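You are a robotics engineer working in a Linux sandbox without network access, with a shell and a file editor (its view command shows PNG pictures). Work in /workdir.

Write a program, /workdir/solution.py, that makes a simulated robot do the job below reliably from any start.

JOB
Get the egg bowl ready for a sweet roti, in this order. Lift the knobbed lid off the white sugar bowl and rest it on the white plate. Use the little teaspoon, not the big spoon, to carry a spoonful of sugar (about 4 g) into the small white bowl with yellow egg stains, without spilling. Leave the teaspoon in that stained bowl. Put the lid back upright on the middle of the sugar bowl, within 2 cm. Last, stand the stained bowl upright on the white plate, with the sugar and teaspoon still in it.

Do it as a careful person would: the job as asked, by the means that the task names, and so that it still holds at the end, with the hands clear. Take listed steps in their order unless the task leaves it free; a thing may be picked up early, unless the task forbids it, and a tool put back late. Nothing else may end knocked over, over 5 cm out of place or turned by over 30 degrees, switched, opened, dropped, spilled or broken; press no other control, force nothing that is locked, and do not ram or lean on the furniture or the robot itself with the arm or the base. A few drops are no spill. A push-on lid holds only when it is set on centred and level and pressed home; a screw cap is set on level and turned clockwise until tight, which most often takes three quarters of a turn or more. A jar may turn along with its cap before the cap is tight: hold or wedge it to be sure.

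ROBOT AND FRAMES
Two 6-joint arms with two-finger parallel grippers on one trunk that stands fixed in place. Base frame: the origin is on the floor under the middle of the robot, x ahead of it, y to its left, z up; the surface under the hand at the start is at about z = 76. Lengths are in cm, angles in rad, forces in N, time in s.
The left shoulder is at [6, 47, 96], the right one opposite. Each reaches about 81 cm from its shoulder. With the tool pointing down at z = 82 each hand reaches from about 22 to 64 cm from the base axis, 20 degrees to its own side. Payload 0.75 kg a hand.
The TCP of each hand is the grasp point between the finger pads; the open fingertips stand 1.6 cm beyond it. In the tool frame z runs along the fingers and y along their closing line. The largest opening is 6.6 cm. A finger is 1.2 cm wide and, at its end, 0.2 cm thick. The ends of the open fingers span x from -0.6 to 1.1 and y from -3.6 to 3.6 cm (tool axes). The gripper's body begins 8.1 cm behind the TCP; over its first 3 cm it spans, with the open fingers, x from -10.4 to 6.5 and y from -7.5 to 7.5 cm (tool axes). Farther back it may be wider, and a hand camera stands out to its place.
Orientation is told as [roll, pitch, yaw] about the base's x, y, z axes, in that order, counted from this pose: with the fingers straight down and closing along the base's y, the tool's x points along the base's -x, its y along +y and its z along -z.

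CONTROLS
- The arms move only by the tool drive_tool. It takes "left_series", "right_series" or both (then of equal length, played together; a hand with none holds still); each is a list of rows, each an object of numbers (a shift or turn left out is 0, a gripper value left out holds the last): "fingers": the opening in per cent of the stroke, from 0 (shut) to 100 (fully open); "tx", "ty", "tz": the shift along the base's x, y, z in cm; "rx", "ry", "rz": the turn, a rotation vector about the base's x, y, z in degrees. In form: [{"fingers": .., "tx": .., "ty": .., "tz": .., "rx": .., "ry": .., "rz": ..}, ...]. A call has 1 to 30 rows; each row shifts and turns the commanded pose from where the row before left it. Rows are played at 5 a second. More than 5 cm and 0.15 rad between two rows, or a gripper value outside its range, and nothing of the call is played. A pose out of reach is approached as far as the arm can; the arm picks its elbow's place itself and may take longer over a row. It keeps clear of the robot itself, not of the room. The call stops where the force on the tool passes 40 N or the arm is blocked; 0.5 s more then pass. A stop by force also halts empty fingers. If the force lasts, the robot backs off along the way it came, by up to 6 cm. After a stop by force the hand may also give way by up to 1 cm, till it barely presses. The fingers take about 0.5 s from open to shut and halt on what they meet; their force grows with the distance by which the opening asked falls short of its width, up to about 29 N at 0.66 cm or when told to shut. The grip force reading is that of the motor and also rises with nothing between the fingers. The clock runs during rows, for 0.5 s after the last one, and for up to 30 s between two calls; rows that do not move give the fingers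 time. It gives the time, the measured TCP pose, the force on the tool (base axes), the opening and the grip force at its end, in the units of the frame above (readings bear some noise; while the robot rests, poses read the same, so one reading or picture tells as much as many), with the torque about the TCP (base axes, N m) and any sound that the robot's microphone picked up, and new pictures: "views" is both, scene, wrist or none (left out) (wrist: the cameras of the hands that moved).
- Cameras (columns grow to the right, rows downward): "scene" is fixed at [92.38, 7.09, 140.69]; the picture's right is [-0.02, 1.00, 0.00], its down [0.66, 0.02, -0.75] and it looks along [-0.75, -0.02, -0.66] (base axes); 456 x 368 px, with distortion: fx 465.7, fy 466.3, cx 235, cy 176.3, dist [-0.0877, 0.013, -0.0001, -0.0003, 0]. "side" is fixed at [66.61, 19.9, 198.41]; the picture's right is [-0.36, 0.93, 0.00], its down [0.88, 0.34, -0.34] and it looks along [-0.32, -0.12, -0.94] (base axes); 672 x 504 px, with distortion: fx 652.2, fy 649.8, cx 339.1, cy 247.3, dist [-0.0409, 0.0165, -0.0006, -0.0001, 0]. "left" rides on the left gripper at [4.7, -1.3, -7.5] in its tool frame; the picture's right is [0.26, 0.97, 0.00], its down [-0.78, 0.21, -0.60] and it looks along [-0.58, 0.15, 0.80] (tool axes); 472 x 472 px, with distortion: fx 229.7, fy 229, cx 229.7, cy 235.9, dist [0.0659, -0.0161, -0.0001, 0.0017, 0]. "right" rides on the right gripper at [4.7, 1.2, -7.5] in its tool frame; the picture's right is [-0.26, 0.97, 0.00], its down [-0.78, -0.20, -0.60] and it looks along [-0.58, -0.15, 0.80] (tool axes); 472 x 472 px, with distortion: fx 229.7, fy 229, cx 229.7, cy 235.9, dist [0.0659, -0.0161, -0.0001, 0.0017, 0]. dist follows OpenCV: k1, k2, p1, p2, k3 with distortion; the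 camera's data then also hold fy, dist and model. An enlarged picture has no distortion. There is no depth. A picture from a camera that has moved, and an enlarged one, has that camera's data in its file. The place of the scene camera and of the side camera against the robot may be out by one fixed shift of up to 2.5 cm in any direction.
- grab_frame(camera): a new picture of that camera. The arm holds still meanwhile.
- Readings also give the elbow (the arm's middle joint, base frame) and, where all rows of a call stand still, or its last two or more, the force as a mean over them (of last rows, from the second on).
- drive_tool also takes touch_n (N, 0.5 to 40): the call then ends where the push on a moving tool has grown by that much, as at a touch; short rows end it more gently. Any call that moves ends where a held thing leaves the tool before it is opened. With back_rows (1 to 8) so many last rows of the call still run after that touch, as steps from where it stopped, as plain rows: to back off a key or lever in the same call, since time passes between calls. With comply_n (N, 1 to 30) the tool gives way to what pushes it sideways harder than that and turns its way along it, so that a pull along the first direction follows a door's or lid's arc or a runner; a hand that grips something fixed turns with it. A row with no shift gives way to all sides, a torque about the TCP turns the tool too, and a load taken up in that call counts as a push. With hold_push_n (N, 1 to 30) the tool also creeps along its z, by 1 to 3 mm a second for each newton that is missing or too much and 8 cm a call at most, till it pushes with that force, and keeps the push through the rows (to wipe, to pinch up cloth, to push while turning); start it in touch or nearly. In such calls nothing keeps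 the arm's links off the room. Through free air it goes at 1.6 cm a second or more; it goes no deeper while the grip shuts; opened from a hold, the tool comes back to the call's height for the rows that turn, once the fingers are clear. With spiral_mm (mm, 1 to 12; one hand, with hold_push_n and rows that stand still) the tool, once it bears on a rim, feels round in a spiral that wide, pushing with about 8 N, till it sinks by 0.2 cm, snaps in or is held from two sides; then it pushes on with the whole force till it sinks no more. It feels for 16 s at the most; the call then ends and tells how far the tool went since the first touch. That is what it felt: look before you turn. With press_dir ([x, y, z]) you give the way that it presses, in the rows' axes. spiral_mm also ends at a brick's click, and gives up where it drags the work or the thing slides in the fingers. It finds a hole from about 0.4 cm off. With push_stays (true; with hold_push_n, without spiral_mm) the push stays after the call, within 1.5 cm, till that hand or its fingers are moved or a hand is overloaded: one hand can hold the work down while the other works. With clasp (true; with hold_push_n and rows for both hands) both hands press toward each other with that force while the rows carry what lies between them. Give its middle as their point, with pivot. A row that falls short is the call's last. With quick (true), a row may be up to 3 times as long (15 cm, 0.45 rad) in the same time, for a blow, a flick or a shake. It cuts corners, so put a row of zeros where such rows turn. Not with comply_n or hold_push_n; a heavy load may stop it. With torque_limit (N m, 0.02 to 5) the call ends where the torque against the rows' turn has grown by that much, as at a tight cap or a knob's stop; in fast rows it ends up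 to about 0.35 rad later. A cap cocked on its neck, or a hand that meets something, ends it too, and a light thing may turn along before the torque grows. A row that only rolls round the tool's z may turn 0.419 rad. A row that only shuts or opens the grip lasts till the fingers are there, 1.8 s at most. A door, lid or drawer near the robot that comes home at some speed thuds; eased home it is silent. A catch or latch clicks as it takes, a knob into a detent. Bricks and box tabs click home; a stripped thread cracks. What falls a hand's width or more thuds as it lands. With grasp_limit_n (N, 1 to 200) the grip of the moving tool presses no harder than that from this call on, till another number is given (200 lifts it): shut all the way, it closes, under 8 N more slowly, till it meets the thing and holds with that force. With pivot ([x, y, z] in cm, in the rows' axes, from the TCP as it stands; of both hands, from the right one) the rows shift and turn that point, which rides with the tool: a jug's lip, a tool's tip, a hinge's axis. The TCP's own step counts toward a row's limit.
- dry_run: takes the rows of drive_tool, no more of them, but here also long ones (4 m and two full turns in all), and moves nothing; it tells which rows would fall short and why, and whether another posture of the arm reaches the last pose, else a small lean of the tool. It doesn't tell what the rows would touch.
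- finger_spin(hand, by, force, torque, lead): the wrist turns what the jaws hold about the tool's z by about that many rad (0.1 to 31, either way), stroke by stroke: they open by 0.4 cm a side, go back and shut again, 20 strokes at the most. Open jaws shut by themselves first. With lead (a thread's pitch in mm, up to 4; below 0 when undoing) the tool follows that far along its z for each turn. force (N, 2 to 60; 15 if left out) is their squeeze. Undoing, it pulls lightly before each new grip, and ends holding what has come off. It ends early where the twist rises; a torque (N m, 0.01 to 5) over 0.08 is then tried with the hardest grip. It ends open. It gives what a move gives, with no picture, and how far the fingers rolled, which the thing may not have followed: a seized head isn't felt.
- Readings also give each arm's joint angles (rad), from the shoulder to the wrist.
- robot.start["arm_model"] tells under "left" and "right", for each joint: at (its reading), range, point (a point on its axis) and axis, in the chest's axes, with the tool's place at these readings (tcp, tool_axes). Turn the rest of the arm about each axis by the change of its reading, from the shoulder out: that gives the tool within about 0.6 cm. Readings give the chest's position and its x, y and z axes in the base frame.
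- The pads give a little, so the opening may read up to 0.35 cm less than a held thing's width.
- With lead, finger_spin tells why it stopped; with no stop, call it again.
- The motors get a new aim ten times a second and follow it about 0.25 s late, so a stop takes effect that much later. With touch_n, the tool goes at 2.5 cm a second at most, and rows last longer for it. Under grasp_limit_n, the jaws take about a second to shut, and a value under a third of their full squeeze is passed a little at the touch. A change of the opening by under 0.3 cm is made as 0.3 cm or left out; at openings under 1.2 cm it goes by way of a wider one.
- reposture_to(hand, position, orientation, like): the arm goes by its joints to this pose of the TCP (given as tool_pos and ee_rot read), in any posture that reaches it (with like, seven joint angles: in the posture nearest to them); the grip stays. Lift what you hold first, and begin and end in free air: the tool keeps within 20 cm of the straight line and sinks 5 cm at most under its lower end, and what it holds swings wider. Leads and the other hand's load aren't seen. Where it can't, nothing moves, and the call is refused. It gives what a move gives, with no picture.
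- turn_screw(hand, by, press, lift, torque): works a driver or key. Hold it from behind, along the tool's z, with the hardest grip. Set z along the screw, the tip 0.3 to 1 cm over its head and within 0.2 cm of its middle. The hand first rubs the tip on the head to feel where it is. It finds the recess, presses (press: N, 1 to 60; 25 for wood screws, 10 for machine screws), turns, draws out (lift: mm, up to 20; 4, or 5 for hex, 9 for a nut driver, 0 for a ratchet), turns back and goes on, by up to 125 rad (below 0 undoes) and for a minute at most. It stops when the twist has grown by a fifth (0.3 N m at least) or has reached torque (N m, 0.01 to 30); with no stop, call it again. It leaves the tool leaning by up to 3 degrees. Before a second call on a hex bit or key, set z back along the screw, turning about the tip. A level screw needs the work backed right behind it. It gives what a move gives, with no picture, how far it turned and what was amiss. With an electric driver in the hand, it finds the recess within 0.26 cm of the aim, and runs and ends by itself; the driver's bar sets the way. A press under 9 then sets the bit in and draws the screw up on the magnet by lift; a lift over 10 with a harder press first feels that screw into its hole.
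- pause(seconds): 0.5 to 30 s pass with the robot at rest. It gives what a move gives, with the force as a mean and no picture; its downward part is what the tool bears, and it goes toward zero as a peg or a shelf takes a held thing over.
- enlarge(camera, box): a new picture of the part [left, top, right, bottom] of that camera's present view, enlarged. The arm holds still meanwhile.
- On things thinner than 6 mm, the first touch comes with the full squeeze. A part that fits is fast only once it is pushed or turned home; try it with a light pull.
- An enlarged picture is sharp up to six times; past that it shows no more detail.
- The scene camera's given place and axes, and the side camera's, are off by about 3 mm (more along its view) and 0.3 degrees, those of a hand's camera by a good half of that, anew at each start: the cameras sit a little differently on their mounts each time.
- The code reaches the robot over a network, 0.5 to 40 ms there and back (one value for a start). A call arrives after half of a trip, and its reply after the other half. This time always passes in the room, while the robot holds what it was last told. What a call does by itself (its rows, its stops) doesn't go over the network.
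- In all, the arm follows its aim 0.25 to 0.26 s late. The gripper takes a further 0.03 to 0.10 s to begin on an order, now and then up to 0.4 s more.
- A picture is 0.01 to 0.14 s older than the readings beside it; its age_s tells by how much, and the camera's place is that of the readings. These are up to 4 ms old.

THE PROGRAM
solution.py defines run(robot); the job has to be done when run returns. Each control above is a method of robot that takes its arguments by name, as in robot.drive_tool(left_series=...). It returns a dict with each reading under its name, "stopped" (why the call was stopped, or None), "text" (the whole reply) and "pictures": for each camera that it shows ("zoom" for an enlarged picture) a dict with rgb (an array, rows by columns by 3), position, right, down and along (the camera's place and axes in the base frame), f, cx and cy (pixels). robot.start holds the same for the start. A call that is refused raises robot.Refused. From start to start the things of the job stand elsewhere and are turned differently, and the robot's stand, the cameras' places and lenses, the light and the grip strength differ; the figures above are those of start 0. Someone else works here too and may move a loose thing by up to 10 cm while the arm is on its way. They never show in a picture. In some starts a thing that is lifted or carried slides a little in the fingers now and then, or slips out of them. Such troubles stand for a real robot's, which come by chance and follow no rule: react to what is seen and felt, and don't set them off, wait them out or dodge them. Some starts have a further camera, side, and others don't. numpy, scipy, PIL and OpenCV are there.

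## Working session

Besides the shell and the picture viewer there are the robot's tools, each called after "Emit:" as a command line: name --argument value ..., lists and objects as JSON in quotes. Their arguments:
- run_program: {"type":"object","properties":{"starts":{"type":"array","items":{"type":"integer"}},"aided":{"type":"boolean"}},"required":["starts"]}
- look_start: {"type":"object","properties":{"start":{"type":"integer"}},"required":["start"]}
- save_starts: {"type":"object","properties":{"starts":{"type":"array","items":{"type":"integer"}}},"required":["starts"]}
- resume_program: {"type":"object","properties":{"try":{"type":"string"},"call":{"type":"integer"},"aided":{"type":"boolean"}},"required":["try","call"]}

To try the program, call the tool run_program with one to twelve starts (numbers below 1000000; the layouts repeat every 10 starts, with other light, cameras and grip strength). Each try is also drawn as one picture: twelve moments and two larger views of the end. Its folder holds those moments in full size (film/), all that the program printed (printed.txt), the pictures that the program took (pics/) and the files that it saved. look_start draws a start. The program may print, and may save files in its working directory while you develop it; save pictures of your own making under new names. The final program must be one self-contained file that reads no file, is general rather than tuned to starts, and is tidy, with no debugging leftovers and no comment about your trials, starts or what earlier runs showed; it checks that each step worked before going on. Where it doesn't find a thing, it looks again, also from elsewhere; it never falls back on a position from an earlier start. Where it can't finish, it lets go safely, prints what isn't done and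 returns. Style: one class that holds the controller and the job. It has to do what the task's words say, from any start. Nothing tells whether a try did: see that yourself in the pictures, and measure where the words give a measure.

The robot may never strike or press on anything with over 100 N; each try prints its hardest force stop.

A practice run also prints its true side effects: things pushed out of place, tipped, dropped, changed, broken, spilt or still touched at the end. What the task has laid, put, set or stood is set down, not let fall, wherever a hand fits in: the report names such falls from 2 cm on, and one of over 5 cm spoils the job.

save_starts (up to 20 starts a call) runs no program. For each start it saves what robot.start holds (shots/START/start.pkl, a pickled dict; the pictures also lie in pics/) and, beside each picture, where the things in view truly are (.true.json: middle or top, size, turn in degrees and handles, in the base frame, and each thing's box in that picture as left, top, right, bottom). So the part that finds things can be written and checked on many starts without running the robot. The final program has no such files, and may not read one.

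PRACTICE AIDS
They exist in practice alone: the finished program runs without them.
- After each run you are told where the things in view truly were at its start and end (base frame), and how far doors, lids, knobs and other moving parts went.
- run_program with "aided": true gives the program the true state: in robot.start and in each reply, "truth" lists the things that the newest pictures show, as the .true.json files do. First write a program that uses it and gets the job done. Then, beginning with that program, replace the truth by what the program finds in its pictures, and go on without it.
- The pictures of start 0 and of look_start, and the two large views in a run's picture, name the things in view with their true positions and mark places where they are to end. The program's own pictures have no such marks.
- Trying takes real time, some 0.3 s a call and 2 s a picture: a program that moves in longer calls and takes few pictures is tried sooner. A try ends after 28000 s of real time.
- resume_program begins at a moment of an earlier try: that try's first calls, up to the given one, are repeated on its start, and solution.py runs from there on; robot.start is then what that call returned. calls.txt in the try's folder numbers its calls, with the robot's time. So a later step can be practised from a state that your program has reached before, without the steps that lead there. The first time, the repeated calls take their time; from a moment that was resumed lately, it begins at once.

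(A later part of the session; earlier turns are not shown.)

```bash
cd /workdir; sed -n 1350,1830p core.py
```

```text
        start, evenly = self.foot(name), np.linspace(0, 1, 21)
        early, late = np.minimum(2 * evenly, 1), np.maximum(2 * evenly - 1, 0)
        timings = [(early, late), (evenly, evenly), (late, early)] if name == "spoon" else [(evenly, evenly)]
        held = inverse(self.forward(hand, near)) @ self.frame(name)
        for rise, (gone, turned) in product(rises, timings):
            across = start + np.outer(gone, goal - start)
            across[:, 2] = max(start[2], goal[2]) + rise
            over = [pose_at(point, part) for point, part in zip(across, turned)]
            if self.load_gap(name, [pose @ held for pose in over]) > 1.2:
                up = [pose_at(point, 0) for point in between([start, across[0]], 1.5)[1:]]
                down = [pose_at(point, 1) for point in between([across[-1], goal + [0, 0, HOVER[name]]], 1.5)]
                keys = self.joint_path(hand, up + over + down, near)
                if keys and self.clearance(hand, keys[len(up):-len(down)], 1, self.riders(name)) > 1:
                    return keys
        return None

    def convey(self, hand, pose_at, goal):
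        name = self.grips[hand].name
        keys = self.route(hand, name, pose_at, goal, self.joints(hand))
        if keys is None:
            raise Setback("there is no clear way for the %s" % LABELS[name])
        self.go(hand, keys, 2.0)
        self.check_grip(hand)

    def bring(self, hand, foot, speed, within=2.0, free=True):
        self.go(hand, self.keys(hand, [self.carrying(hand, foot)]), speed, within, free)

    def set_down(self, hand, support):
        """Carry the held lid or bowl to a support, lower it until it stands, and let go.

        A lid that comes to rest on the pot's rim is lifted and tried a little to each side.
        """
        name, holder = self.grips[hand].name, support if isinstance(support, str) else None
        self.convey(hand, partial(self.carrying, hand), self.seat(support))
        self.bring(hand, self.seat(support) + [0, 0, 2.5], 1.2, .3)
        self.watch(hand, *filter(None, [holder]))
        for x, y in ((0, 0), (0, 0), (-.25, 0), (.25, 0), (0, -.25), (0, .25)):
            self.bring(hand, self.seat(support) + [x, y, 1.2], 1.2, .3)
            self.watch(hand, *filter(None, [holder]))
            for view in self.close_ups(self.seat(support), 12):
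                self.observe(view)
            self.check_grip(hand)
            self.bring(hand, self.seat(support) + [x, y, .9], .8, .15)
            self.bring(hand, self.seat(support) + [x, y, -.25], .5, free=False)
            perched = holder == "pot" and self.foot(name)[2] - self.seat(support)[2] > .4
            if not perched:
                break
        pose = upright(self.frame(name))
        pose[2, 3] = self.seat(support)[2] - FOOT[name] + .3 * perched
        self.release(hand, pose, [.3, .3, .2, .06, .06, 0] if holder == "pot" else [.4, .4, .05, .01, .01, 0], holder)

    def keys(self, hand, poses):
        keys = self.joint_path(hand, poses, self.joints(hand))
        if keys is None:
            raise Setback("the %s arm does not reach" % hand)
        return keys

    def stands_on(self, name, support, slack=1):
        off = np.linalg.norm((self.foot(name) - self.seat(support)) * [1, 1, 2])
        return off < slack * {"pot": .7, "plate": 2.2}[support] and self.frame(name)[2, 2] > np.cos(slack * .12)

    def move(self, name, support):
        """Stand the lid or the bowl on a support, by way of the table where no one hand reaches both."""
        for _ in range(4):
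            hand, goal = self.things[name].holder, support
            self.locate(support)
            if hand not in HANDS:
                self.locate(name)
                if self.stands_on(name, support):
                    return
                plan = self.plan_move(name, support)
                if plan is None:
                    plan, goal = self.plan_shift(name, *(arm.shoulder for arm in self.arms.values()))
                hand = plan[0]
                self.pick(hand, name, *plan[1:])
            self.set_down(hand, goal)
            self.observe(self.picture(hand))
        raise Setback("the %s does not stand right" % LABELS[name])

    # ------------------------------------------------------------------ the spoon

    def scoop_poses(self, held, path):
        pot = self.where("pot")
        out = turn(z=self.heading("right", pot))
        return [self.level("right", held, 0, SPOON_TIP, pot + apply(out, (ahead, 0, height)), np.radians(pitch))
                for ahead, height, pitch in path]

    def scoop_path(self, held):
        """The steepest way into the sugar that the arm reaches, and how much flatter than the best it is."""
        for flatter in (0, .25, .5, .75, 1):
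            path = SCOOP_STEEP + flatter * (SCOOP_FLAT - SCOOP_STEEP)
            keys = self.joint_path("right", self.scoop_poses(held, [SCOOP_HOVER, *path]))
            if keys and min(self.room("right", joints) for joints in keys) > .1:
                return path, flatter
        return None, 2

    def plan_scoop_grasp(self):
        """The easiest grasp that holds the spoon for scooping as it lies, if there is one, and its ease."""
        best = None, -np.inf
        for tilt in np.radians([42, 48]):
            grasp = partial(self.handle_grasp, -2.8, tilt)
            keys = self.joint_path("right", self.approach(grasp()))
            ease = self.ease("right", keys, OPENING["spoon"], self.riders(self.things["spoon"].holder or "spoon"))
            if ease > .2:
                ease -= tilt + self.scoop_path(inverse(grasp()) @ self.frame("spoon"))[1]
                best = max(best, (grasp, ease), key=lambda option: option[1])
        return best

    def staging_places(self):
        """Poses on the table, the nearest first, in which the spoon would lie ready for scooping, and their merit."""
        start = self.where("spoon")
        for spot, swing in sorted(product(self.free_spots("spoon", 1.5), (.25, .6, .9, -.25, -.6, -.9, 1.2)),
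                                  key=lambda place: np.linalg.norm(place[0] - start) + 4 * abs(place[1])):
            pose = shift(*spot) @ turn(z=self.heading("right", spot) + swing)
            inland = min(map(self.inland, apply(pose, [(-4, 0, 0), (4.5, 0, 0)])))
            gap = self.load_gap("spoon", [pose]) if inland > -.5 else 0
            if gap > 1.4:
                with self.supposing():
                    self.put("spoon", pose, LYING)
                    grasp, ease = self.plan_scoop_grasp()
                if grasp:
                    yield pose, ease + .04 * min(inland, 2.5) + .05 * min(gap, 3) - .1 * abs(swing)

    def swinging(self, held, swing):
        """The hand's poses along a route on which the spoon, held so and kept level, turns by an angle."""
        first = bearing(self.frame("spoon")[:, 0])
        return lambda point, part: shift(*point) @ turn(z=first + part * swing) @ inverse(held)

    def plan_turn(self, goal, along, lean, rises, margin):
        """The easiest way to take the spoon so and lay it at a goal that leaves the joints a margin, if any."""
        start, options = self.frame("spoon"), []
        angle = wrap(bearing(goal[:, 0]) - bearing(start[:, 0]))
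        for hand, tilt, spin, swing in product(HANDS, (0, .3, -.3, .55, -.55), (0, np.pi),
                                               (angle, angle - 2 * np.pi * np.sign(angle))):
            grasp = partial(self.handle_grasp, along, tilt, spin, lean)
            pose_at = self.swinging(inverse(grasp()) @ start, swing)
            keys = self.joint_path(hand, self.approach(grasp()))
            laid = self.joint_path(hand, [pose_at(goal[:3, 3], 1)])
            ease = self.ease(hand, keys and laid and keys + laid, OPENING["spoon"], ["spoon"])
            if ease > margin:
                options.append((ease - .2 * abs(tilt) - .02 * abs(swing), hand, grasp, spin, swing, pose_at, keys))
        for _, hand, grasp, spin, swing, pose_at, keys in sorted(options, key=lambda option: -option[0]):
            keys = self.route(hand, "spoon", pose_at, goal[:3, 3], keys[-1], rises)
            if keys and min(self.room(hand, joints) for joints in keys) > margin:
                return hand, grasp, spin, swing
        return None

    def plan_staging(self):
        """A place where the spoon would lie well, and a way to bring it there: a low and roomy one if there is any."""
        places = sorted(islice(self.staging_places(), 40), key=lambda place: -place[1])[::7]
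        for grasps, rises, margin in ((TURNING_GRASPS[:2], RISES[:2], .25), (TURNING_GRASPS, RISES, .08)):
            for (goal, _), grasp in product(places, grasps):
                plan = self.plan_turn(goal, *grasp, rises, margin)
                if plan:
                    return (goal, *plan)
        raise Setback("there is no room to turn the teaspoon round")

    def turn_spoon(self):
        """Take the spoon by its middle and lay it down so that it points away from the right shoulder."""
        goal, hand, grasp, spin, swing = self.plan_staging()
        self.pick(hand, "spoon", grasp, spin)
        self.convey(hand, self.swinging(self.in_hand(hand), swing), goal[:3, 3])
        self.observe(self.picture(hand))
        self.lay_flat(hand, goal[:3, 3])

    def lay_flat(self, hand, spot):
        """Lower the held spoon to a spot of the table under it, and let go."""
        pose_at = self.swinging(self.in_hand(hand), 0)
        self.slide(hand, pose_at(spot + [0, 0, .8], 0), 1.0, .2)
        self.slide(hand, pose_at(spot - [0, 0, .1], 0), .5, free=False)
        pose = upright(self.frame("spoon"))
        pose[2, 3] = TABLE
        self.release(hand, pose, 2 * LYING, None)

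    def take_spoon(self):
        for _ in range(3):
            self.locate("spoon")
            grasp = self.plan_scoop_grasp()[0]
            if grasp:
                self.pick("right", "spoon", grasp)
                self.grips["right"].for_scooping = True
                self.slide("right", shift(z=4) @ self.tool("right"))
                self.check_grip("right")
                return
            self.turn_spoon()
        raise Setback("the teaspoon does not lie well")

    def follow_scoop(self, path, speed, within=2.0, free=True):
        poses = self.scoop_poses(self.in_hand("right"), between(np.array(path) / [1, 1, 8], .5) * [1, 1, 8])
        self.go("right", self.keys("right", poses), speed, within, free)
        self.check_grip("right")

    def look_at_spoon(self, vessel):
        """Make sure of the held spoon and of a vessel under it.

        Where every camera fails to make out the spoon, the grip tells its place, unless a picture speaks against it.
        """
        before = self.foot(vessel)
        self.observe(self.picture("right"))
        views = list(self.close_ups(self.where("spoon", (4, 0, -2))))
        seen = [self.observe(view) for view in views]
        shown = any("spoon" in names for names in seen) or self.confirm(
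            "spoon", chain(views, self.views_of([self.where("spoon", (4, 0, 0))])))
        if not shown and self.sugar == "pot" and any("spoon" in view.missing for view in views):
            self.grips["right"].for_scooping = False
            raise Setback("the teaspoon has shifted in the fingers")
        if not any(vessel in names for names in seen):
            self.locate(vessel)
        if np.linalg.norm(self.foot(vessel) - before) > 1:
            raise Setback("the %s is not where it was" % LABELS[vessel])

    def graininess(self):
        """How speckled all the front of the spoon's hollow looks, for its brightness, to each camera that sees it."""
        along, across = np.meshgrid(np.arange(-1.6, 1.6, .04), np.arange(-1.4, 1.4, .04))
        points = self.where("spoon", np.dstack([5.45 + along, across, np.ones_like(along)]))
        front, values = np.hypot(along, across / .8) < .9, []
        for view in self.close_ups(points.mean((0, 1)), 6):
            if self.unscreened(view, points[front]).all():
                grey = cv2.GaussianBlur(sample(view.image.mean(2), self.pixels(view, points)), (0, 0), .8)
                speckle = np.sqrt(np.abs(cv2.cornerMinEigenVal(grey, 5)))
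                values.append(np.percentile(speckle[front], 10) / (np.median(grey[front]) + 30))
        return values

    def check_load(self):
        """Scoop again, twice at most, if the spoon looks bare."""
        values = self.graininess()
        if values:
            self.sugar_seen = max(values) > .022
            if not self.sugar_seen and self.bare_looks < 2:
                self.bare_looks += 1
                self.sugar = "pot"
                raise Setback("there is no sugar on the teaspoon")

    def scoop(self):
        self.locate("pot")
        self.travel_to("right", self.scoop_poses(self.in_hand("right"), [SCOOP_ARRIVAL])[0])
        self.watch("right", "pot")
        self.follow_scoop([SCOOP_ARRIVAL, SCOOP_HOVER], 2.0, .3)
        self.look_at_spoon("pot")
        path = self.scoop_path(self.in_hand("right"))[0]
        if path is None or abs(self.in_hand("right")[1, 2]) > .25:
            self.grips["right"].for_scooping = False
            raise Setback("the teaspoon sits askew in the fingers")
        self.follow_scoop([SCOOP_HOVER, *path[:2]], 1.5, .2)
        self.follow_scoop([*path[1:], *SCOOP_OUT], 1.2, free=False)
        self.sugar, self.sugar_seen = "spoon", False
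        self.look_at_spoon("pot")
        self.check_load()

    def tipped(self, pitch, roll, back, height):
        """The outward pose that holds the spoon so pitched and rolled, in degrees, over the egg bowl's middle.

        What lies over the middle, at that height, is the point so far back from the spoon's tip.
        """
        held = self.in_hand("right")
        up = held[:3, :3] @ (turn(y=np.radians(pitch)) @ turn(x=np.radians(roll)))[2, :3]
        return self.aim("right", apply(held, SPOON_TIP - [back, 0, 0]), self.where("bowl") + [0, 0, height],
                        np.arccos(-up[2]), np.arctan2(-up[1], -up[0]))

    def laying(self, roll):
        return [self.tipped(44, roll, 1, height) for height in (3, 2)]

    def plan_pour(self):
        """Joint angles that tip the spoon out over the bowl's middle, and the roll at which to lay it in the bowl."""
        best = None
        for side, lead, roll in product((-1, 1), (2, 1.3, .8), (30, 45, 60, 75)):
            tipping = [self.tipped(40 * part, 78 * side * part ** lead, 2.3, 4.5 + 4.5 * (1 - part) ** 1.6)
                       for part in np.linspace(.1, 1, 10)]
            laying = self.laying(side * roll)
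            keys = self.joint_path("right", tipping + laying, self.joints("right"))
            ease = self.ease("right", keys and keys[2::3], 1, ["bowl"])
            if ease > 0:
                ease += .1 * self.room_left_by(laying[-1] @ self.in_hand("right")) - .002 * roll + .02 * lead
                if best is None or ease > best[0]:
                    best = ease, keys[:10], side * roll
        if best is None:
            raise Setback("the egg bowl is out of reach")
        return best[1:]

    def room_left_by(self, pose):
        """How far the spoon's handle, so posed, would be from the left hand's ways to the pot and to the bowl."""
        shoulder, end = self.arms["left"].shoulder[:2], apply(pose, (-7, 0, 0))[:2]
        ways = np.vstack([self.where(name)[:2] + np.arange(first, 20)[:, None] * unit(shoulder - self.where(name)[:2])
                          for name, first in (("pot", 8), ("bowl", 4))])
        return min(np.linalg.norm(ways - end, axis=1).min(), 10) / 4

    def pour(self):
        """Carry the spoon level to the egg bowl, tip it out there, and lay it in."""
        self.locate("bowl")
        self.pouring_place, held = self.where("bowl"), self.in_hand("right")
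        start = np.r_[self.where("spoon", SPOON_TIP)[:2], TABLE + 9]
        goal = self.pouring_place + apply(turn(z=self.heading("right", self.pouring_place)), (2.3, 0, 9))
        poses = [self.level("right", held, 0, SPOON_TIP, point, -.05) for point in between([start, goal], 1.5)]
        if self.sugar == "spoon":
            self.go("right", self.keys("right", poses), 1.3)
        else:
            self.travel_to("right", poses[-1])
        self.check_grip("right")
        self.look_at_spoon("bowl")
        if self.sugar == "spoon":
            self.check_load()
        keys, roll = self.plan_pour()
        self.sugar = "bowl"
        self.go("right", keys, 1.8)
        self.check_grip("right")
        self.lay_spoon(roll)

    def lay_spoon(self, roll):
        self.look_at_spoon("bowl")
        above, down = self.keys("right", self.laying(roll))
        self.go("right", [above], 2, .2)
        self.go("right", [down], .6, free=False)
        heading = bearing(self.frame("spoon")[:, 0])
        self.release("right", spoon_pose(self.where("bowl"), heading, *LEANS["bowl"]), 2.5 * LEANING, "bowl")

    def add_sugar(self):
        """Bring a spoonful of sugar into the egg bowl and leave the spoon there."""
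        for _ in range(3):
            if "right" not in self.grips:
                self.locate("spoon")
                if self.sugar != "pot" and self.things["spoon"].holder == "bowl":
                    return
                if self.sugar == "spoon":
                    self.sugar = "pot"
                self.take_spoon()
            if self.sugar == "pot":
                self.scoop()
            self.pour()
            self.observe(self.picture("right"))
        raise Setback("the teaspoon does not stay in the egg bowl")

    # ------------------------------------------------------------------ the job

    def survey(self):
        for hand in HANDS:
            self.park(hand)
        for name in ("bowl", "plate", "pot", "spoon"):
            self.locate(name)

    def look_round(self):
        for view in islice(self.close_ups(WORK_MIDDLE, 30), 1):
            self.review(view)

    def put_aside(self, hand):
        """Set a held thing down on the nearest free spot of the table."""
        name = self.grips[hand].name
        here, facing = np.r_[self.foot(name)[:2], TABLE], turn(z=bearing(self.frame(name)[:, 0]))
        pose_at = self.swinging(self.in_hand(hand), 0) if name == "spoon" else partial(self.carrying, hand)
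        for spot in sorted([here, *self.free_spots(name, 1)], key=lambda spot: np.linalg.norm(spot - here)):
            pose = shift(*spot) @ facing @ shift(z=-FOOT[name])
            if (self.inland(spot) > -.5 and self.load_gap(name, [pose, shift(z=3) @ pose]) > .7
                    and self.route(hand, name, pose_at, spot, self.joints(hand))):
                if name != "spoon":
                    return self.set_down(hand, spot)
                self.convey(hand, pose_at, spot)
                return self.lay_flat(hand, spot)
        raise Setback("there is no room for the %s" % LABELS[name])

    def lower_and_open(self, hand):
        """Bring what a hand holds straight down until it touches, and let go."""
        if self.holds(hand):
            drop = max(self.foot(self.grips[hand].name)[2] - TABLE, .5)
            self.arms[hand].command = None
            self.now = self.robot.drive_tool(touch_n=8, **{hand + "_series": [{"tz": -drop / 30}] * 30})
        grip = self.grips.pop(hand)
        self.note_fall(grip.name)
        self.let_go(hand, grip.width + 1.3)

    def unload(self, hand):
        """Set down what a hand holds: on a free spot if there is a way to one, else where it is."""
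        try:
            self.put_aside(hand)
        except self.mishaps:
            if hand in self.grips:
                self.lower_and_open(hand)

    def note_fall(self, name):
        """Suppose a thing that has left the fingers to lie, more or less upright, on what was under it."""
        pose, holder = upright(self.frame(name)), None
        for support, radius in (("plate", 7.5), ("pot", 2.5)):
            if name != "spoon" and np.linalg.norm((self.foot(name) - self.where(support))[:2]) < radius:
                holder = support
        pose[2, 3] = TABLE + SEAT[holder] - FOOT[name]
        self.put(name, pose, [.8, .8, .3, .08, .08, .1] if holder else [.8, .8, .01, 0, 0, .1], holder)
        self.doubted.add(name)

    def regroup(self):
        """Take stock after a setback: note what has slipped out and look for it, and get the free hands clear."""
        self.now = self.robot.pause(seconds=1)
        lost = [self.grips.pop(hand).name for hand in list(self.grips) if not self.holds(hand)]
        for name in lost:
            self.note_fall(name)
        for hand in HANDS:
            if hand not in self.grips:
                if self.tool(hand)[2, 3] < TABLE + 13:
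                    self.let_go(hand, max(self.now[hand + "_gripper_width"], 2))
                self.grip(hand, 6.6, 1)
                self.park(hand)
            elif self.grips[hand].name == "spoon" and not self.grips[hand].for_scooping:
                self.unload(hand)
        for name in lost:
            self.locate(name)

    def attempt(self, step):
        """Do a step, taking stock and trying again after a setback. Returns what stood in its way, if anything."""
        trouble = None
        for _ in range(6):
            try:
                if trouble:
                    self.regroup()
                if self.things:
                    self.look_round()
                return step()
            except self.mishaps as setback:
                trouble = str(setback) or "a call was refused"
                print("Setback: %s." % trouble)
        return trouble

    def clear_hands(self):
        for hand in HANDS:
            with suppress(*self.mishaps):
                if hand in self.grips:
                    self.unload(hand)
            with suppress(*self.mishaps):
                self.park(hand)

    def take_back_bowl(self):
        """Stand the egg bowl on the table again, where the right hand reaches into it."""
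        hand = self.things["bowl"].holder
        if hand in HANDS:
            self.set_down(hand, "plate")
        self.locate("bowl")
        (hand, *grasp), spot = self.plan_shift("bowl", self.pouring_place)
        self.pick(hand, "bowl", *grasp)
        self.set_down(hand, spot)

    def serve(self):
        """Stand the egg bowl on the plate. Should the teaspoon leave it on the way, put that back and try again."""
        for _ in range(3):
            if self.things["spoon"].holder != "bowl":
                if self.things["bowl"].holder:
                    self.take_back_bowl()
                self.add_sugar()
            self.move("bowl", "plate")
            self.locate("spoon")
            if self.things["spoon"].holder == "bowl":
                return
        raise Setback("the teaspoon does not stay in the egg bowl")

    def check_result(self):
        if not self.grips:
            self.survey()
            self.locate("lid")
        if not self.stands_on("lid", "pot", slack=2):
            self.move("lid", "pot")
        self.serve()

    def run(self):
        steps = [("find the things", self.survey),
                 ("rest the lid on the plate", partial(self.move, "lid", "plate")),
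                 ("carry a spoonful of sugar into the egg bowl and leave the teaspoon there", self.add_sugar),
                 ("put the lid back on the sugar bowl", partial(self.move, "lid", "pot")),
                 ("stand the egg bowl on the plate", self.serve),
                 ("make sure that everything is in its place", self.check_result)]
        for index, (_, step) in enumerate(steps):
            trouble = self.attempt(step)
            if trouble:
                print("Stopped because %s. Not done: %s." % (trouble, "; ".join(text for text, _ in steps[index:])))
                break
        else:
            print("Done." if self.sugar_seen else "Done, but no camera showed the sugar on the teaspoon.")
        self.clear_hands()


def run(robot):
    SweetRoti(robot).run()
```

```bash
cd /workdir; awk '$1>186' runs/066_start74/log.txt | cut -c1-230 | head -120; ls runs/066_start74 | head -100
```

```text
 186.6  go r [43.8,-18.1,103.6] err [0.02,-0.11,0.0] F [-18.0,-13.0,-10.0] w 6.6 dt 3 
 186.6  obs 53 right bowl 0.89/58 -plate 0.99/14 lid 0.97/23 pot 0.82/199 n3 | lid[-0.3,-0.0,0.0] plate[-0.3,-0.1,0.0] spoon[9.2,-1.7,5.9]t41/176 pot[-0.5,-0.2,0.0] bowl[-0.4,-0.2,-0.0] r8
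 186.6    merit right BIG 1.56 [53.2,-14.9,76.0]
 186.6    merit right BIG 1.58 [56.4,-13.4,76.0]
 186.6    cand 0.46 0.46 [48.1,-16.9,82.1] pot
 186.6  FIND 54 right spoon True 0.51/1.0 0.59/1.0 0.65/0.8 0.64/0.8 0.35/1.0 0.46/1.0 [48.1,-16.8,82.1] pot
 186.6  obs 55 scene bowl 0.96/98 pot 0.86/161 n1 | lid[-0.3,-0.0,0.0] plate[-0.3,-0.1,0.0] spoon[11.1,-2.4,5.8]t40/176 pot[-0.5,-0.2,0.0] bowl[-0.4,-0.2,-0.0] r-5
 186.6  obs 56 side bowl 0.99/77 pot 0.75/209 spoon 0.42/58 n2 | lid[-0.3,-0.0,0.0] plate[-0.3,-0.1,0.0] spoon[11.1,-2.4,5.7]t41/176 pot[-0.5,-0.2,0.0] bowl[-0.4,-0.2,-0.0] r-6
 186.6  > take_spoon
 186.6   obs 57 scene bowl 0.96/98 pot 0.85/161 n1 | lid[-0.3,-0.0,0.0] plate[-0.3,-0.1,0.0] spoon[11.1,-2.4,5.7]t41/176 pot[-0.5,-0.2,0.0] bowl[-0.4,-0.1,-0.0] r-6
 186.6   obs 58 side bowl 0.99/77 pot 0.76/209 spoon 0.41/59 n1 | lid[-0.3,-0.0,0.0] plate[-0.3,-0.1,0.0] spoon[11.1,-2.4,5.7]t41/176 pot[-0.5,-0.2,0.0] bowl[-0.4,-0.1,-0.0] r-6
 186.6   > pick right spoon [-2.8,0.73]
 186.6    > sight_in right
 195.6    go r [49.8,-16.5,96.6] err [0.35,0.03,0.07] F [-4.0,-2.0,2.0] w 6.6 dt 9 
 195.6    obs 59 right bowl 0.96/77 plate 0.99/21 lid 0.80/70 pot 0.82/180 n3 | lid[-0.3,-0.1,0.0] plate[-0.3,-0.1,0.0] spoon[11.1,-2.4,5.7]t41/176 pot[-0.5,-0.2,0.0] bowl[-0.4,-0.1,-0.0] r-6
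 195.6    obs 60 scene bowl 0.96/98 pot 0.86/123 n1 | lid[-0.3,-0.1,0.0] plate[-0.3,-0.1,0.0] spoon[11.1,-2.4,5.7]t41/176 pot[-0.5,-0.2,0.0] bowl[-0.4,-0.2,-0.0] r-6
 195.6    obs 61 side bowl 0.98/77 pot 0.75/208 spoon 0.47/126 n2 | lid[-0.3,-0.1,0.0] plate[-0.3,-0.1,0.0] spoon[10.4,-1.3,5.4]t42/176 pot[-0.5,-0.2,0.0] bowl[-0.4,-0.1,-0.0] r12
 198.4    grip r 2.0 2.02
 200.6    go r [48.7,-14.5,89.4] err [0.05,-0.08,-0.16] F [3.0,1.0,5.0] w 2.02 dt 2 
 200.6    obs 62 right bowl 0.97/32 -plate 0.97/2 pot 0.85/60 n1 | lid[-0.3,-0.1,0.0] plate[-0.4,-0.1,0.0] spoon[10.4,-1.3,5.4]t42/176 pot[-0.5,-0.2,0.0] bowl[-0.4,-0.1,-0.0] r12
 200.6    obs 63 scene bowl 0.94/98 n1 | lid[-0.3,-0.1,0.0] plate[-0.4,-0.1,0.0] spoon[10.4,-1.3,5.4]t42/176 pot[-0.5,-0.2,0.0] bowl[-0.4,-0.1,-0.0] r12
 200.6    obs 64 side bowl 0.98/55 -plate 0.97/8 pot 0.74/141 -spoon 0.38/22 n1 | lid[-0.3,-0.1,0.0] plate[-0.4,-0.1,0.0] spoon[10.3,-1.4,5.3]t43/176 pot[-0.5,-0.2,0.0] bowl[-0.4,-0.1,-0.0] r11
 200.6    obs 65 right bowl 0.96/32 -plate 1.00/2 pot 0.84/58 n1 | lid[-0.3,-0.1,0.0] plate[-0.4,-0.1,0.0] spoon[10.3,-1.4,5.3]t43/176 pot[-0.5,-0.2,0.0] bowl[-0.4,-0.1,-0.0] r11
 203.0    go r [48.6,-14.9,86.8] err [0.05,-0.05,0.0] F [21.0,18.0,-2.0] w 2.02 dt 2 
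 203.0    obs 66 right pot 0.87/55 n2 | lid[-0.4,-0.1,0.0] plate[-0.4,-0.1,0.0] spoon[10.3,-1.4,5.3]t43/176 pot[-0.5,-0.2,0.0] bowl[1.7,-5.7,-0.0] r11
 203.0    obs 67 scene -bowl 0.11/98 n3 | lid[-0.4,-0.1,0.0] plate[-0.4,-0.1,0.0] spoon[10.3,-1.4,5.3]t43/176 pot[-0.5,-0.2,0.0] bowl[1.7,-5.7,-0.0] r11
 203.0    obs 68 side -plate 0.94/8 pot 0.72/138 -spoon 0.43/14 n2 | lid[-0.4,-0.1,0.0] plate[-0.4,-0.1,0.0] spoon[10.2,-1.4,5.2]t44/176 pot[-0.5,-0.2,0.0] bowl[1.7,-5.7,-0.0] r11
 203.0    obs 69 right pot 0.86/55 n2 | lid[-0.4,-0.1,0.0] plate[-0.4,-0.1,0.0] spoon[10.2,-1.4,5.2]t44/176 pot[-0.5,-0.2,0.0] bowl[1.7,-5.7,-0.0] r11
 205.8    go r [48.5,-15.0,85.3] err [-0.01,0.04,-0.0] F [5.0,4.0,6.0] w 2.02 dt 3 
 207.5    grip r 0 0.0
 208.8    grip r 2.0 1.99
 210.2    go r [48.3,-14.9,88.3] err [-0.09,-0.01,0.03] F [-0.0,-1.0,-9.0] w 1.99 dt 1 
 211.8    go r [46.6,-16.2,95.2] err [0.05,-0.01,0.03] F [10.0,8.0,-3.0] w 1.99 dt 2 
 212.9    grip r 6.6 6.6
 212.9    SETBACK pick the fingers missed the teaspoon
 212.9 PRINT Setback: the fingers missed the teaspoon.
 212.9 > regroup
 215.2  grip l 6.6 6.6
 215.9  grip r 6.6 6.6
 224.9  go r [25.0,-38.0,102.0] err [0.06,-0.16,-0.17] F [10.0,4.0,4.0] w 6.6 dt 9 
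 224.9 obs 70 scene plate 0.95/73 lid 0.85/98 pot 0.84/162 n3 | lid[-0.3,-0.1,0.0] plate[-0.4,-0.1,0.0] spoon[10.3,-1.4,5.2]t44/176 pot[-0.5,-0.2,0.0] bowl[2.1,-6.7,-0.0] r11
 224.9 obs 71 scene plate 0.99/19 pot 0.85/164 n3 | lid[-0.3,-0.1,0.0] plate[-0.4,-0.1,0.0] spoon[10.3,-1.4,5.2]t44/176 pot[-0.5,-0.2,0.0] bowl[2.1,-6.7,-0.0] r11
 224.9   cand 0.97 0.97 [46.1,-0.6,76.0] None
 224.9 FIND 72 scene bowl True 0.97/1.0 0.30/1.0 0.32/1.0 0.22/1.0 0.51/0.3 0.50/0.3 [46.1,-0.6,76.0] None
 224.9 > add_sugar
 224.9 DUMP 05add_sugar
 224.9  obs 73 scene bowl 0.98/86 pot 0.84/164 n1 | lid[-0.3,-0.1,0.0] plate[-0.4,-0.1,0.0] spoon[10.3,-1.4,5.2]t44/176 pot[-0.5,-0.2,0.0] bowl[-0.4,-0.2,-0.0] r11
 224.9    merit scene BIG 1.19 [36.0,-14.4,76.0]
 224.9    cand 0.60 0.57 [36.1,-14.2,76.0] None
 224.9  FIND 74 scene spoon True 0.43/1.0 0.48/0.9 0.37/1.0 0.60/1.0 0.34/1.0 [36.1,-14.2,76.0] None
 224.9  obs 75 side bowl 0.97/40 plate 0.89/26 lid 0.94/25 pot 0.75/209 spoon 0.52/140 n2 | lid[-0.3,-0.1,0.0] plate[-0.4,-0.1,0.0] spoon[-1.1,-0.4,-0.1]t4/176 pot[-0.5,-0.2,0.0] bowl[-0.4,-0.2,-0.0] r-4
 224.9    merit side tea 1.33 [35.5,-15.0,76.0]
 224.9    merit side BIG 1.30 [35.5,-15.0,76.0]
 224.9  > take_spoon
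 224.9   obs 76 scene bowl 0.99/58 plate 0.99/19 pot 0.85/161 spoon 0.54/140 n1 | lid[-0.3,-0.1,0.0] plate[-0.4,-0.1,0.0] spoon[-1.1,-0.4,-0.1]t2/176 pot[-0.5,-0.2,0.0] bowl[-0.4,-0.2,-0.0] r-2
 224.9   > pick right spoon [-2.8,0.73]
 224.9    > sight_in right
 234.5    go r [30.8,-17.9,88.0] err [-0.15,-0.02,-0.12] F [1.0,-2.0,3.0] w 6.6 dt 10 
 234.5    obs 77 right bowl 0.72/80 plate 0.91/36 -lid 0.43/48 pot 0.69/130 spoon 0.64/116 n1 | lid[-0.3,-0.1,0.0] plate[-0.4,-0.1,0.0] spoon[-1.4,-0.6,-0.1]t6/176 pot[-0.5,-0.2,0.0] bowl[-0.4,-0.2,-0.1] r-6
 236.2    grip r 2.0 2.04
 239.8    go r [29.8,-18.3,80.8] err [0.07,-0.04,0.02] F [4.0,3.0,5.0] w 2.04 dt 4 
 239.8    obs 78 right pot 0.62/23 n1 | lid[-0.3,-0.1,0.0] plate[-0.4,-0.1,0.0] spoon[-1.4,-0.6,-0.1]t6/176 pot[-0.5,-0.2,0.0] bowl[-0.4,-0.2,-0.1] r-6
 239.8    obs 79 scene bowl 0.99/56 plate 1.00/18 pot 0.85/164 spoon 0.69/140 n2 | lid[-0.3,-0.1,0.0] plate[-0.4,-0.1,0.0] spoon[-0.2,0.5,-0.1]t11/176 pot[-0.5,-0.2,0.0] bowl[-0.4,-0.2,-0.1] r-11
 239.8    SETBACK pick the teaspoon is not where it was
 239.8 PRINT Setback: the teaspoon is not where it was.
 239.8 > regroup
 243.0  grip l 6.6 6.6
 244.1  grip r 2.0 2.04
 246.7  go r [27.8,-19.5,83.3] err [0.03,0.08,-0.1] F [6.0,10.0,-9.0] w 2.04 dt 3 
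 248.4  go r [27.5,-17.2,89.5] err [-0.07,0.12,-0.07] F [1.0,5.0,-8.0] w 2.04 dt 2 
 249.6  grip r 6.6 6.6
 250.3  grip r 6.6 6.6
 256.0  go r [25.0,-38.0,102.0] err [-0.05,-0.02,-0.01] F [1.0,2.0,-9.0] w 6.6 dt 6 
 256.0 obs 80 scene bowl 0.98/93 plate 0.96/73 lid 0.84/98 pot 0.84/161 spoon 0.67/140 n1 | lid[-0.3,-0.1,0.0] plate[-0.3,-0.1,0.0] spoon[-0.2,0.5,-0.1]t12/176 pot[-0.5,-0.2,0.0] bowl[-0.4,-0.2,-0.1] r-12
 256.0 > add_sugar
 256.0 DUMP 06add_sugar
 256.0  obs 81 scene bowl 0.95/82 plate 0.99/20 pot 0.84/163 spoon 0.63/140 n1 | lid[-0.3,-0.1,0.0] plate[-0.3,-0.1,0.0] spoon[-0.2,0.5,-0.1]t13/176 pot[-0.5,-0.2,0.0] bowl[-0.4,-0.2,-0.1] r-13
 256.0  > take_spoon
 256.0   obs 82 scene bowl 0.95/81 plate 0.99/20 pot 0.84/163 spoon 0.67/140 n1 | lid[-0.3,-0.1,0.0] plate[-0.3,-0.1,0.0] spoon[-0.2,0.5,-0.1]t14/176 pot[-0.5,-0.2,0.0] bowl[-0.4,-0.2,-0.1] r-14
 256.0   > turn_spoon
 256.0    > pick right spoon [-0.6,0.55,0.0,0.0] 0
 256.0     > sight_in right
 264.9     go r [33.9,-14.7,88.4] err [0.02,0.11,0.04] F [-7.0,-11.0,2.0] w 6.6 dt 9 
 264.9     obs 83 right bowl 0.79/55 -plate 0.99/4 pot 0.77/130 spoon 0.57/94 n2 | lid[-0.3,-0.1,0.0] plate[-0.4,-0.1,0.0] spoon[-1.4,-0.1,-0.1]t11/176 pot[-0.5,-0.2,0.0] bowl[-0.4,-0.2,-0.1] r-11
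 264.9     SETBACK pick the teaspoon is not where it was
 264.9 PRINT Setback: the teaspoon is not where it was.
 264.9 > regroup
 267.9  grip l 6.6 6.6
 269.1  grip r 6.6 6.6
 271.0  go r [32.1,-14.9,91.3] err [-0.07,-0.03,-0.01] F [9.0,12.0,-5.0] w 6.6 dt 2 
 272.6  go r [32.2,-17.2,97.6] err [-0.04,0.02,-0.03] F [4.0,6.0,-5.0] w 6.6 dt 2 
 273.3  grip r 6.6 6.6
 274.1  grip r 6.6 6.6
 278.3  go r [25.0,-38.0,102.0] err [-0.05,-0.01,0.01] F [11.0,7.0,3.0] w 6.6 dt 4 
 278.3 obs 84 scene bowl 0.98/92 plate 0.96/73 lid 0.85/98 pot 0.84/161 spoon 0.70/140 n2 | lid[-0.3,-0.1,0.0] plate[-0.4,-0.1,0.0] spoon[-0.2,0.5,-0.1]t12/176 pot[-0.5,-0.2,0.0] bowl[-0.4,-0.2,-0.0] r-12
 278.3 > add_sugar
 278.3 DUMP 07add_sugar
 278.3  obs 85 scene bowl 0.95/81 plate 0.99/20 pot 0.84/163 spoon 0.63/140 n1 | lid[-0.3,-0.1,0.0] plate[-0.4,-0.1,0.0] spoon[-0.2,0.5,-0.1]t14/176 pot[-0.5,-0.2,0.0] bowl[-0.4,-0.2,-0.0] r-14
 278.3  > take_spoon
 278.3   obs 86 scene bowl 0.95/81 plate 0.99/20 pot 0.84/163 spoon 0.66/140 n1 | lid[-0.3,-0.1,0.0] plate[-0.4,-0.1,0.0] spoon[-0.2,0.5,-0.1]t15/176 pot[-0.5,-0.2,0.0] bowl[-0.4,-0.2,-0.0] r-15
 278.3   > turn_spoon
 278.3    > pick right spoon [-2.8,0.55,0.0,0.0] 0
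 278.3     > sight_in right
 287.5     go r [31.7,-15.7,88.4] err [0.1,0.38,0.19] F [-4.0,-6.0,4.0] w 6.6 dt 9 
 287.5     obs 87 right bowl 0.77/55 -plate 0.97/4 pot 0.76/140 spoon 0.55/115 n2 | lid[-0.3,-0.0,0.0] plate[-0.4,-0.1,0.0] spoon[-1.2,-0.5,-0.1]t21/176 pot[-0.5,-0.2,0.0] bowl[-0.4,-0.2,-0.1] r-21
 287.5     SETBACK pick the teaspoon is not where it was
 287.5 PRINT Setback: the teaspoon is not where it was.
 287.5 > regroup
 290.6  grip l 6.6 6.6
 291.8  grip r 6.6 6.6
 293.7  go r [29.9,-15.7,91.5] err [0.03,-0.04,-0.06] F [6.0,11.0,-5.0] w 6.6 dt 2 
 295.4  go r [30.2,-18.2,97.8] err [-0.06,0.04,-0.04] F [3.0,9.0,-5.0] w 6.6 dt 2 
 296.2  grip r 6.6 6.6
 296.9  grip r 6.6 6.6
 301.4  go r [25.0,-38.0,102.0] err [-0.12,0.0,-0.18] F [9.0,6.0,3.0] w 6.6 dt 4 
 301.4 obs 88 scene bowl 0.98/92 plate 0.96/73 lid 0.85/98 pot 0.83/163 spoon 0.58/140 n2 | lid[-0.3,-0.0,0.0] plate[-0.3,-0.1,0.0] spoon[-0.4,0.5,-0.2]t24/176 pot[-0.5,-0.2,0.0] bowl[-0.4,-0.2,-0.0] r-24
 301.4 > add_sugar
 301.4 DUMP 08add_sugar
 301.4  obs 89 scene bowl 0.96/69 plate 0.98/20 pot 0.85/163 spoon 0.54/140 n1 | lid[-0.3,-0.0,0.0] plate[-0.3,-0.1,0.0] spoon[-0.3,0.5,-0.1]t24/176 pot[-0.5,-0.2,-0.0] bowl[-0.4,-0.2,-0.0] r-24
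 301.4  > take_spoon
calls.txt
film
film.png
log.txt
o001_scene.jpg
o002_find_bowl.jpg
o003_scene.jpg
o004_find_plate.jpg
o005_scene.jpg
o006_find_pot.jpg
o007_scene.jpg
o008_find_spoon.jpg
o009_side.jpg
o010_find_spoon.jpg
o011_scene.jpg
o012_find_spoon.jpg
o013_side.jpg
o014_scene.jpg
o015_scene.jpg
o016_scene.jpg
o017_right.jpg
o018_right.jpg
o019_right.jpg
o020_right.jpg
o021_right.jpg
o022_right.jpg
o023_scene.jpg
o024_side.jpg
o025_right.jpg
o026_scene.jpg
o027_scene.jpg
o028_scene.jpg
o029_scene.jpg
o030_scene.jpg
o031_right.jpg
o032_right.jpg
o033_right.jpg
o034_right.jpg
o035_scene.jpg
o036_right.jpg
o037_right.jpg
o038_scene.jpg
o039_right.jpg
o040_scene.jpg
o041_scene.jpg
o042_scene.jpg
o043_find_spoon.jpg
o044_side.jpg
o045_find_spoon.jpg
o046_scene.jpg
o047_right.jpg
o048_left.jpg
o049_right.jpg
o050_scene.jpg
o051_scene.jpg
o052_side.jpg
o053_right.jpg
o054_find_spoon.jpg
o055_scene.jpg
o056_side.jpg
o057_scene.jpg
o058_side.jpg
o059_right.jpg
o060_scene.jpg
o061_side.jpg
o062_right.jpg
o063_scene.jpg
o064_side.jpg
o065_right.jpg
o066_right.jpg
o067_scene.jpg
o068_side.jpg
o069_right.jpg
o070_scene.jpg
o071_scene.jpg
o072_find_bowl.jpg
o073_scene.jpg
o074_find_spoon.jpg
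o075_side.jpg
o076_scene.jpg
o077_right.jpg
o078_right.jpg
o079_scene.jpg
o080_scene.jpg
o081_scene.jpg
o082_scene.jpg
o083_right.jpg
o084_scene.jpg
o085_scene.jpg
o086_scene.jpg
o087_right.jpg
o088_scene.jpg
o089_scene.jpg
o090_scene.jpg
o091_right.jpg
pics
printed.txt
solution.py
state_01move.pkl
state_02add_sugar.pkl
```

View /workdir/runs/066_start74/film.png

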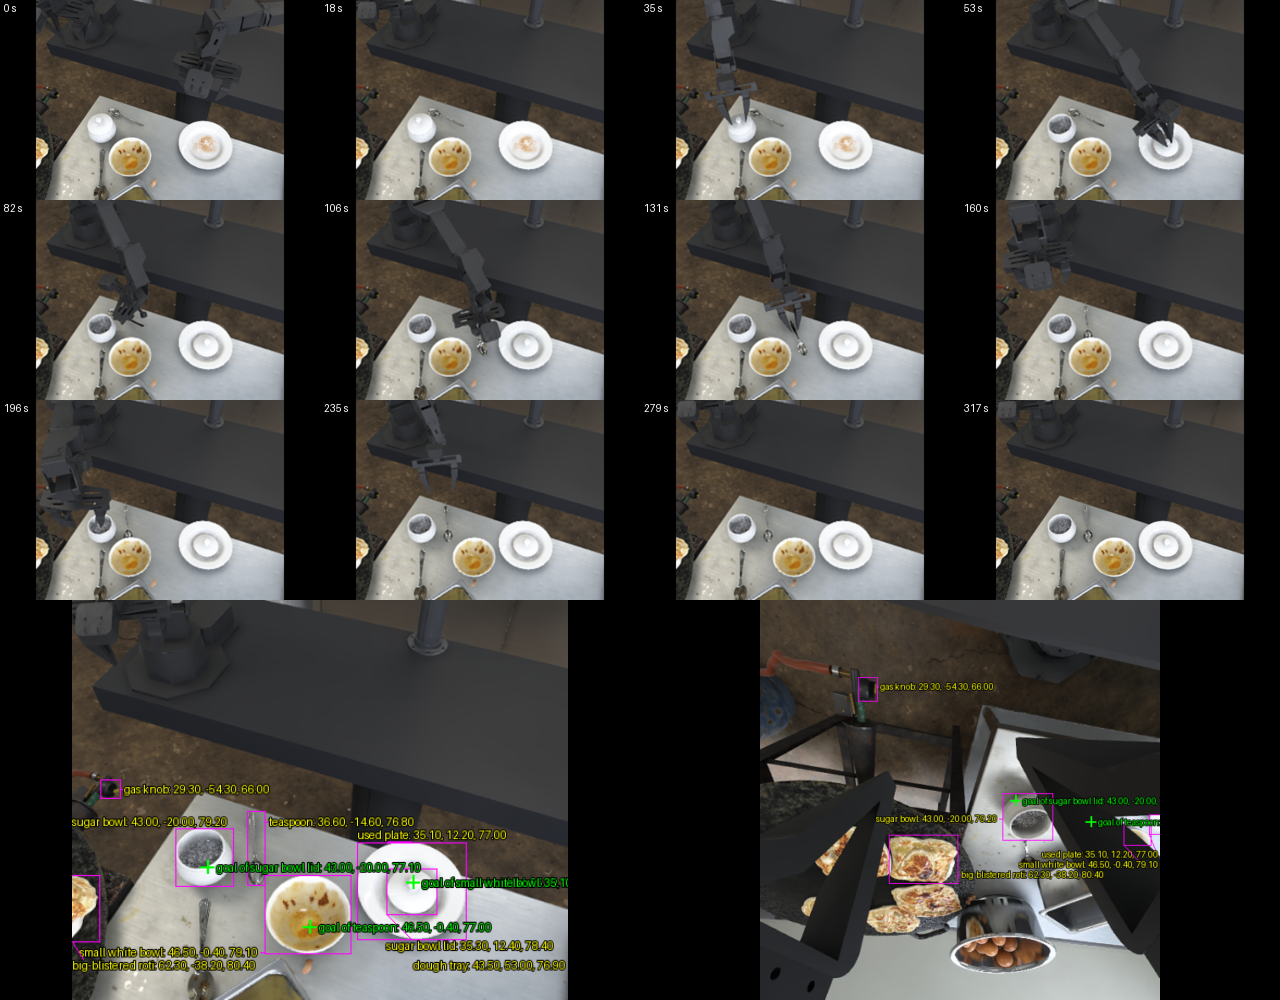

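```bash
cd /workdir; grep -E -A3 "FIND.*spoon True.*(bowl|pot)$" runs/0[3-6]*/log.txt | grep -E "FIND|spoon 0" | sed -E 's/\|.*(spoon\[[^ ]*).*/| \1/' | cut -c1-190 | head -60
```

```text
runs/034_start63/log.txt: 201.8  FIND 53 scene spoon True 0.51/0.9 0.64/0.8 0.52/1.0 0.64/0.8 0.49/0.9 0.17/1.0 0.57/1.0 [52.9,-6.2,80.6] bowl
runs/034_start63/log.txt- 201.8  obs 54 side bowl 0.95/76 pot 0.87/23 spoon 0.43/114 st 2.0 n1 | spoon[1.4,-0.2,0.3]t49/45
runs/034_start63/log.txt- 201.8 obs 55 scene bowl 0.91/107 lid 0.78/100 pot 0.91/104 plate 0.99/72 spoon 0.63/153 st 0.6 n1 | spoon[1.4,-0.2,0.3]t49/45
runs/035_start65/log.txt: 153.7  FIND 50 scene spoon True 0.37/1.0 0.22/1.0 0.29/1.0 0.35/1.0 0.61/1.0 [52.1,-0.2,80.8] bowl
runs/035_start65/log.txt- 153.7  obs 51 side bowl 0.95/72 pot 0.80/62 spoon 0.62/140 st 1.4 n1 | spoon[0.3,0.3,-0.2]t37/38
runs/035_start65/log.txt- 153.7 obs 52 scene bowl 0.95/61 lid 0.75/96 pot 0.81/109 plate 0.99/74 spoon 0.52/147 st 0.5 n1 | spoon[0.3,0.3,-0.2]t37/38
runs/035_start72/log.txt: 157.6  FIND 50 scene spoon True 0.19/1.0 0.19/1.0 0.32/1.0 0.25/1.0 0.62/1.0 [52.2,-4.5,80.7] bowl
runs/035_start72/log.txt- 157.6  obs 51 side bowl 0.95/72 pot 0.82/46 spoon 0.59/140 st 1.7 n1 | spoon[0.3,-0.1,-0.1]t38/36
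runs/035_start72/log.txt- 157.6 obs 52 scene bowl 0.84/123 lid 0.87/101 pot 0.74/142 plate 0.97/74 spoon 0.65/151 st 0.5 n1 | spoon[0.3,-0.1,-0.1]t38/36
runs/036_start68/log.txt: 200.5  FIND 55 scene spoon True 0.53/1.0 0.55/1.0 0.55/1.0 0.52/1.0 0.56/1.0 [51.9,-5.0,80.7] bowl
runs/036_start68/log.txt- 200.5  obs 56 side bowl 0.97/75 pot 0.83/90 -plate 0.99/13 spoon 0.55/131 st 1.0 n1 | spoon[0.2,0.1,0.2]t46/38
runs/036_start68/log.txt- 200.5 obs 57 scene bowl 0.88/105 lid 0.91/98 pot 0.80/148 plate 0.99/72 spoon 0.60/153 st 0.5 n1 | spoon[0.2,0.1,0.2]t47/38
runs/036_start82/log.txt: 162.0  FIND 52 scene spoon True 0.47/1.0 0.48/1.0 0.27/1.0 0.42/1.0 0.60/1.0 [52.1,-3.7,81.1] bowl
runs/036_start82/log.txt- 162.0  obs 53 side bowl 0.94/97 pot 0.76/177 -plate 0.82/6 spoon 0.74/140 st 3.4 n1 | spoon[0.0,0.4,-0.0]t34/34
runs/036_start82/log.txt- 162.0 obs 54 scene bowl 0.81/121 lid 0.88/108 pot 0.85/145 plate 0.95/57 spoon 0.53/149 st 0.7 n1 | spoon[0.0,0.4,-0.0]t34/34
runs/037_start86/log.txt: 169.2  FIND 45 scene spoon True 0.37/1.0 0.50/1.0 0.24/1.0 0.32/1.0 0.58/1.0 [51.3,-6.1,80.4] bowl
runs/037_start86/log.txt- 175.3  obs 46 right bowl 0.81/70 -plate 0.96/11 lid 0.96/19 pot 0.80/95 spoon 0.41/138 st 1.5 n2 | spoon[-0.3,-0.2,-0.1]t43/40
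runs/037_start86/log.txt- 175.3 obs 47 scene bowl 0.82/122 plate 0.99/73 lid 0.89/99 pot 0.88/156 spoon 0.58/144 st 0.6 n1 | spoon[-0.3,-0.2,-0.1]t43/40
runs/065_start70/log.txt: 294.8  FIND 80 scene spoon True 0.53/0.9 0.44/1.0 0.45/0.9 0.23/1.0 0.62/1.0 [51.5,-4.4,80.8] bowl
runs/065_start70/log.txt- 294.8  obs 81 side bowl 0.92/75 pot 0.81/82 spoon 0.53/140 n1 | spoon[0.1,0.4,0.2]t36/35
runs/065_start70/log.txt- 294.8 obs 82 scene bowl 0.91/109 plate 0.95/63 lid 0.87/100 pot 0.92/100 spoon 0.53/149 n1 | spoon[0.1,0.4,0.2]t36/35
runs/065_start71/log.txt: 121.7  FIND 35 scene spoon True 0.35/1.0 0.35/1.0 0.30/1.0 0.18/0.9 0.68/1.0 [45.5,-13.0,82.1] pot
runs/065_start71/log.txt- 121.7  obs 36 side bowl 0.98/48 pot 0.75/216 spoon 0.63/140 n1 | spoon[0.4,-0.2,-0.2]t29/30
runs/065_start71/log.txt- 121.7 obs 37 scene bowl 0.97/99 plate 0.99/74 lid 0.81/97 pot 0.83/184 spoon 0.66/131 n1 | spoon[0.4,-0.2,-0.2]t30/30
runs/065_start72/log.txt: 125.3  FIND 37 side spoon True 0.18/1.0 0.17/1.0 0.18/1.0 0.22/1.0 0.66/1.0 [41.4,-17.4,82.2] pot
runs/065_start72/log.txt- 125.3  obs 38 scene bowl 0.94/96 pot 0.80/162 spoon 0.59/109 n1 | spoon[0.5,0.2,0.4]t37/29
runs/065_start72/log.txt- 125.3 obs 39 scene bowl 0.84/123 plate 0.96/74 lid 0.90/99 pot 0.76/162 spoon 0.57/109 n1 | spoon[0.5,0.2,0.4]t37/29
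runs/065_start72/log.txt: 154.3  FIND 49 scene spoon True 0.16/0.9 0.28/0.9 0.19/1.0 0.18/1.0 0.62/1.0 [41.4,-17.3,82.0] pot
runs/065_start72/log.txt- 154.3  obs 50 side bowl 0.97/43 pot 0.82/212 spoon 0.69/127 n1 | spoon[0.5,0.2,0.4]t37/29
runs/065_start72/log.txt- 154.3   obs 51 scene bowl 0.93/102 pot 0.80/162 spoon 0.64/108 n1 | spoon[0.5,0.2,0.4]t37/29
runs/065_start72/log.txt: 184.9  FIND 59 scene spoon True 0.18/1.0 0.16/1.0 0.17/1.0 0.26/0.9 0.60/1.0 [41.5,-17.3,82.0] pot
runs/065_start72/log.txt- 184.9  obs 60 side bowl 0.97/43 pot 0.82/211 spoon 0.67/127 n1 | spoon[0.5,0.2,0.4]t38/29
runs/065_start72/log.txt- 184.9   obs 61 scene bowl 0.93/102 pot 0.80/163 spoon 0.64/108 n1 | spoon[0.5,0.1,0.4]t38/29
runs/065_start76/log.txt: 183.8  FIND 51 scene spoon True 0.41/1.0 0.42/1.0 0.33/1.0 0.44/1.0 0.59/1.0 [51.2,-5.5,81.1] bowl
runs/065_start76/log.txt- 183.8  obs 52 side bowl 0.94/78 pot 0.80/94 spoon 0.68/140 n1 | spoon[0.1,-0.1,-0.1]t35/35
runs/065_start76/log.txt- 183.8 obs 53 scene bowl 0.94/86 plate 0.99/72 lid 0.74/98 pot 0.81/139 spoon 0.51/145 n1 | spoon[0.2,-0.1,-0.1]t35/35
runs/066_start74/log.txt: 152.0  FIND 45 side spoon True 0.48/1.0 0.47/1.0 0.38/1.0 0.30/1.0 0.23/0.7 0.54/1.0 [46.0,-16.1,82.1] pot
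runs/066_start74/log.txt: 186.6  FIND 54 right spoon True 0.51/1.0 0.59/1.0 0.65/0.8 0.64/0.8 0.35/1.0 0.46/1.0 [48.1,-16.8,82.1] pot
runs/066_start74/log.txt- 186.6  obs 56 side bowl 0.99/77 pot 0.75/209 spoon 0.42/58 n2 | spoon[11.1,-2.4,5.7]t41/176
```

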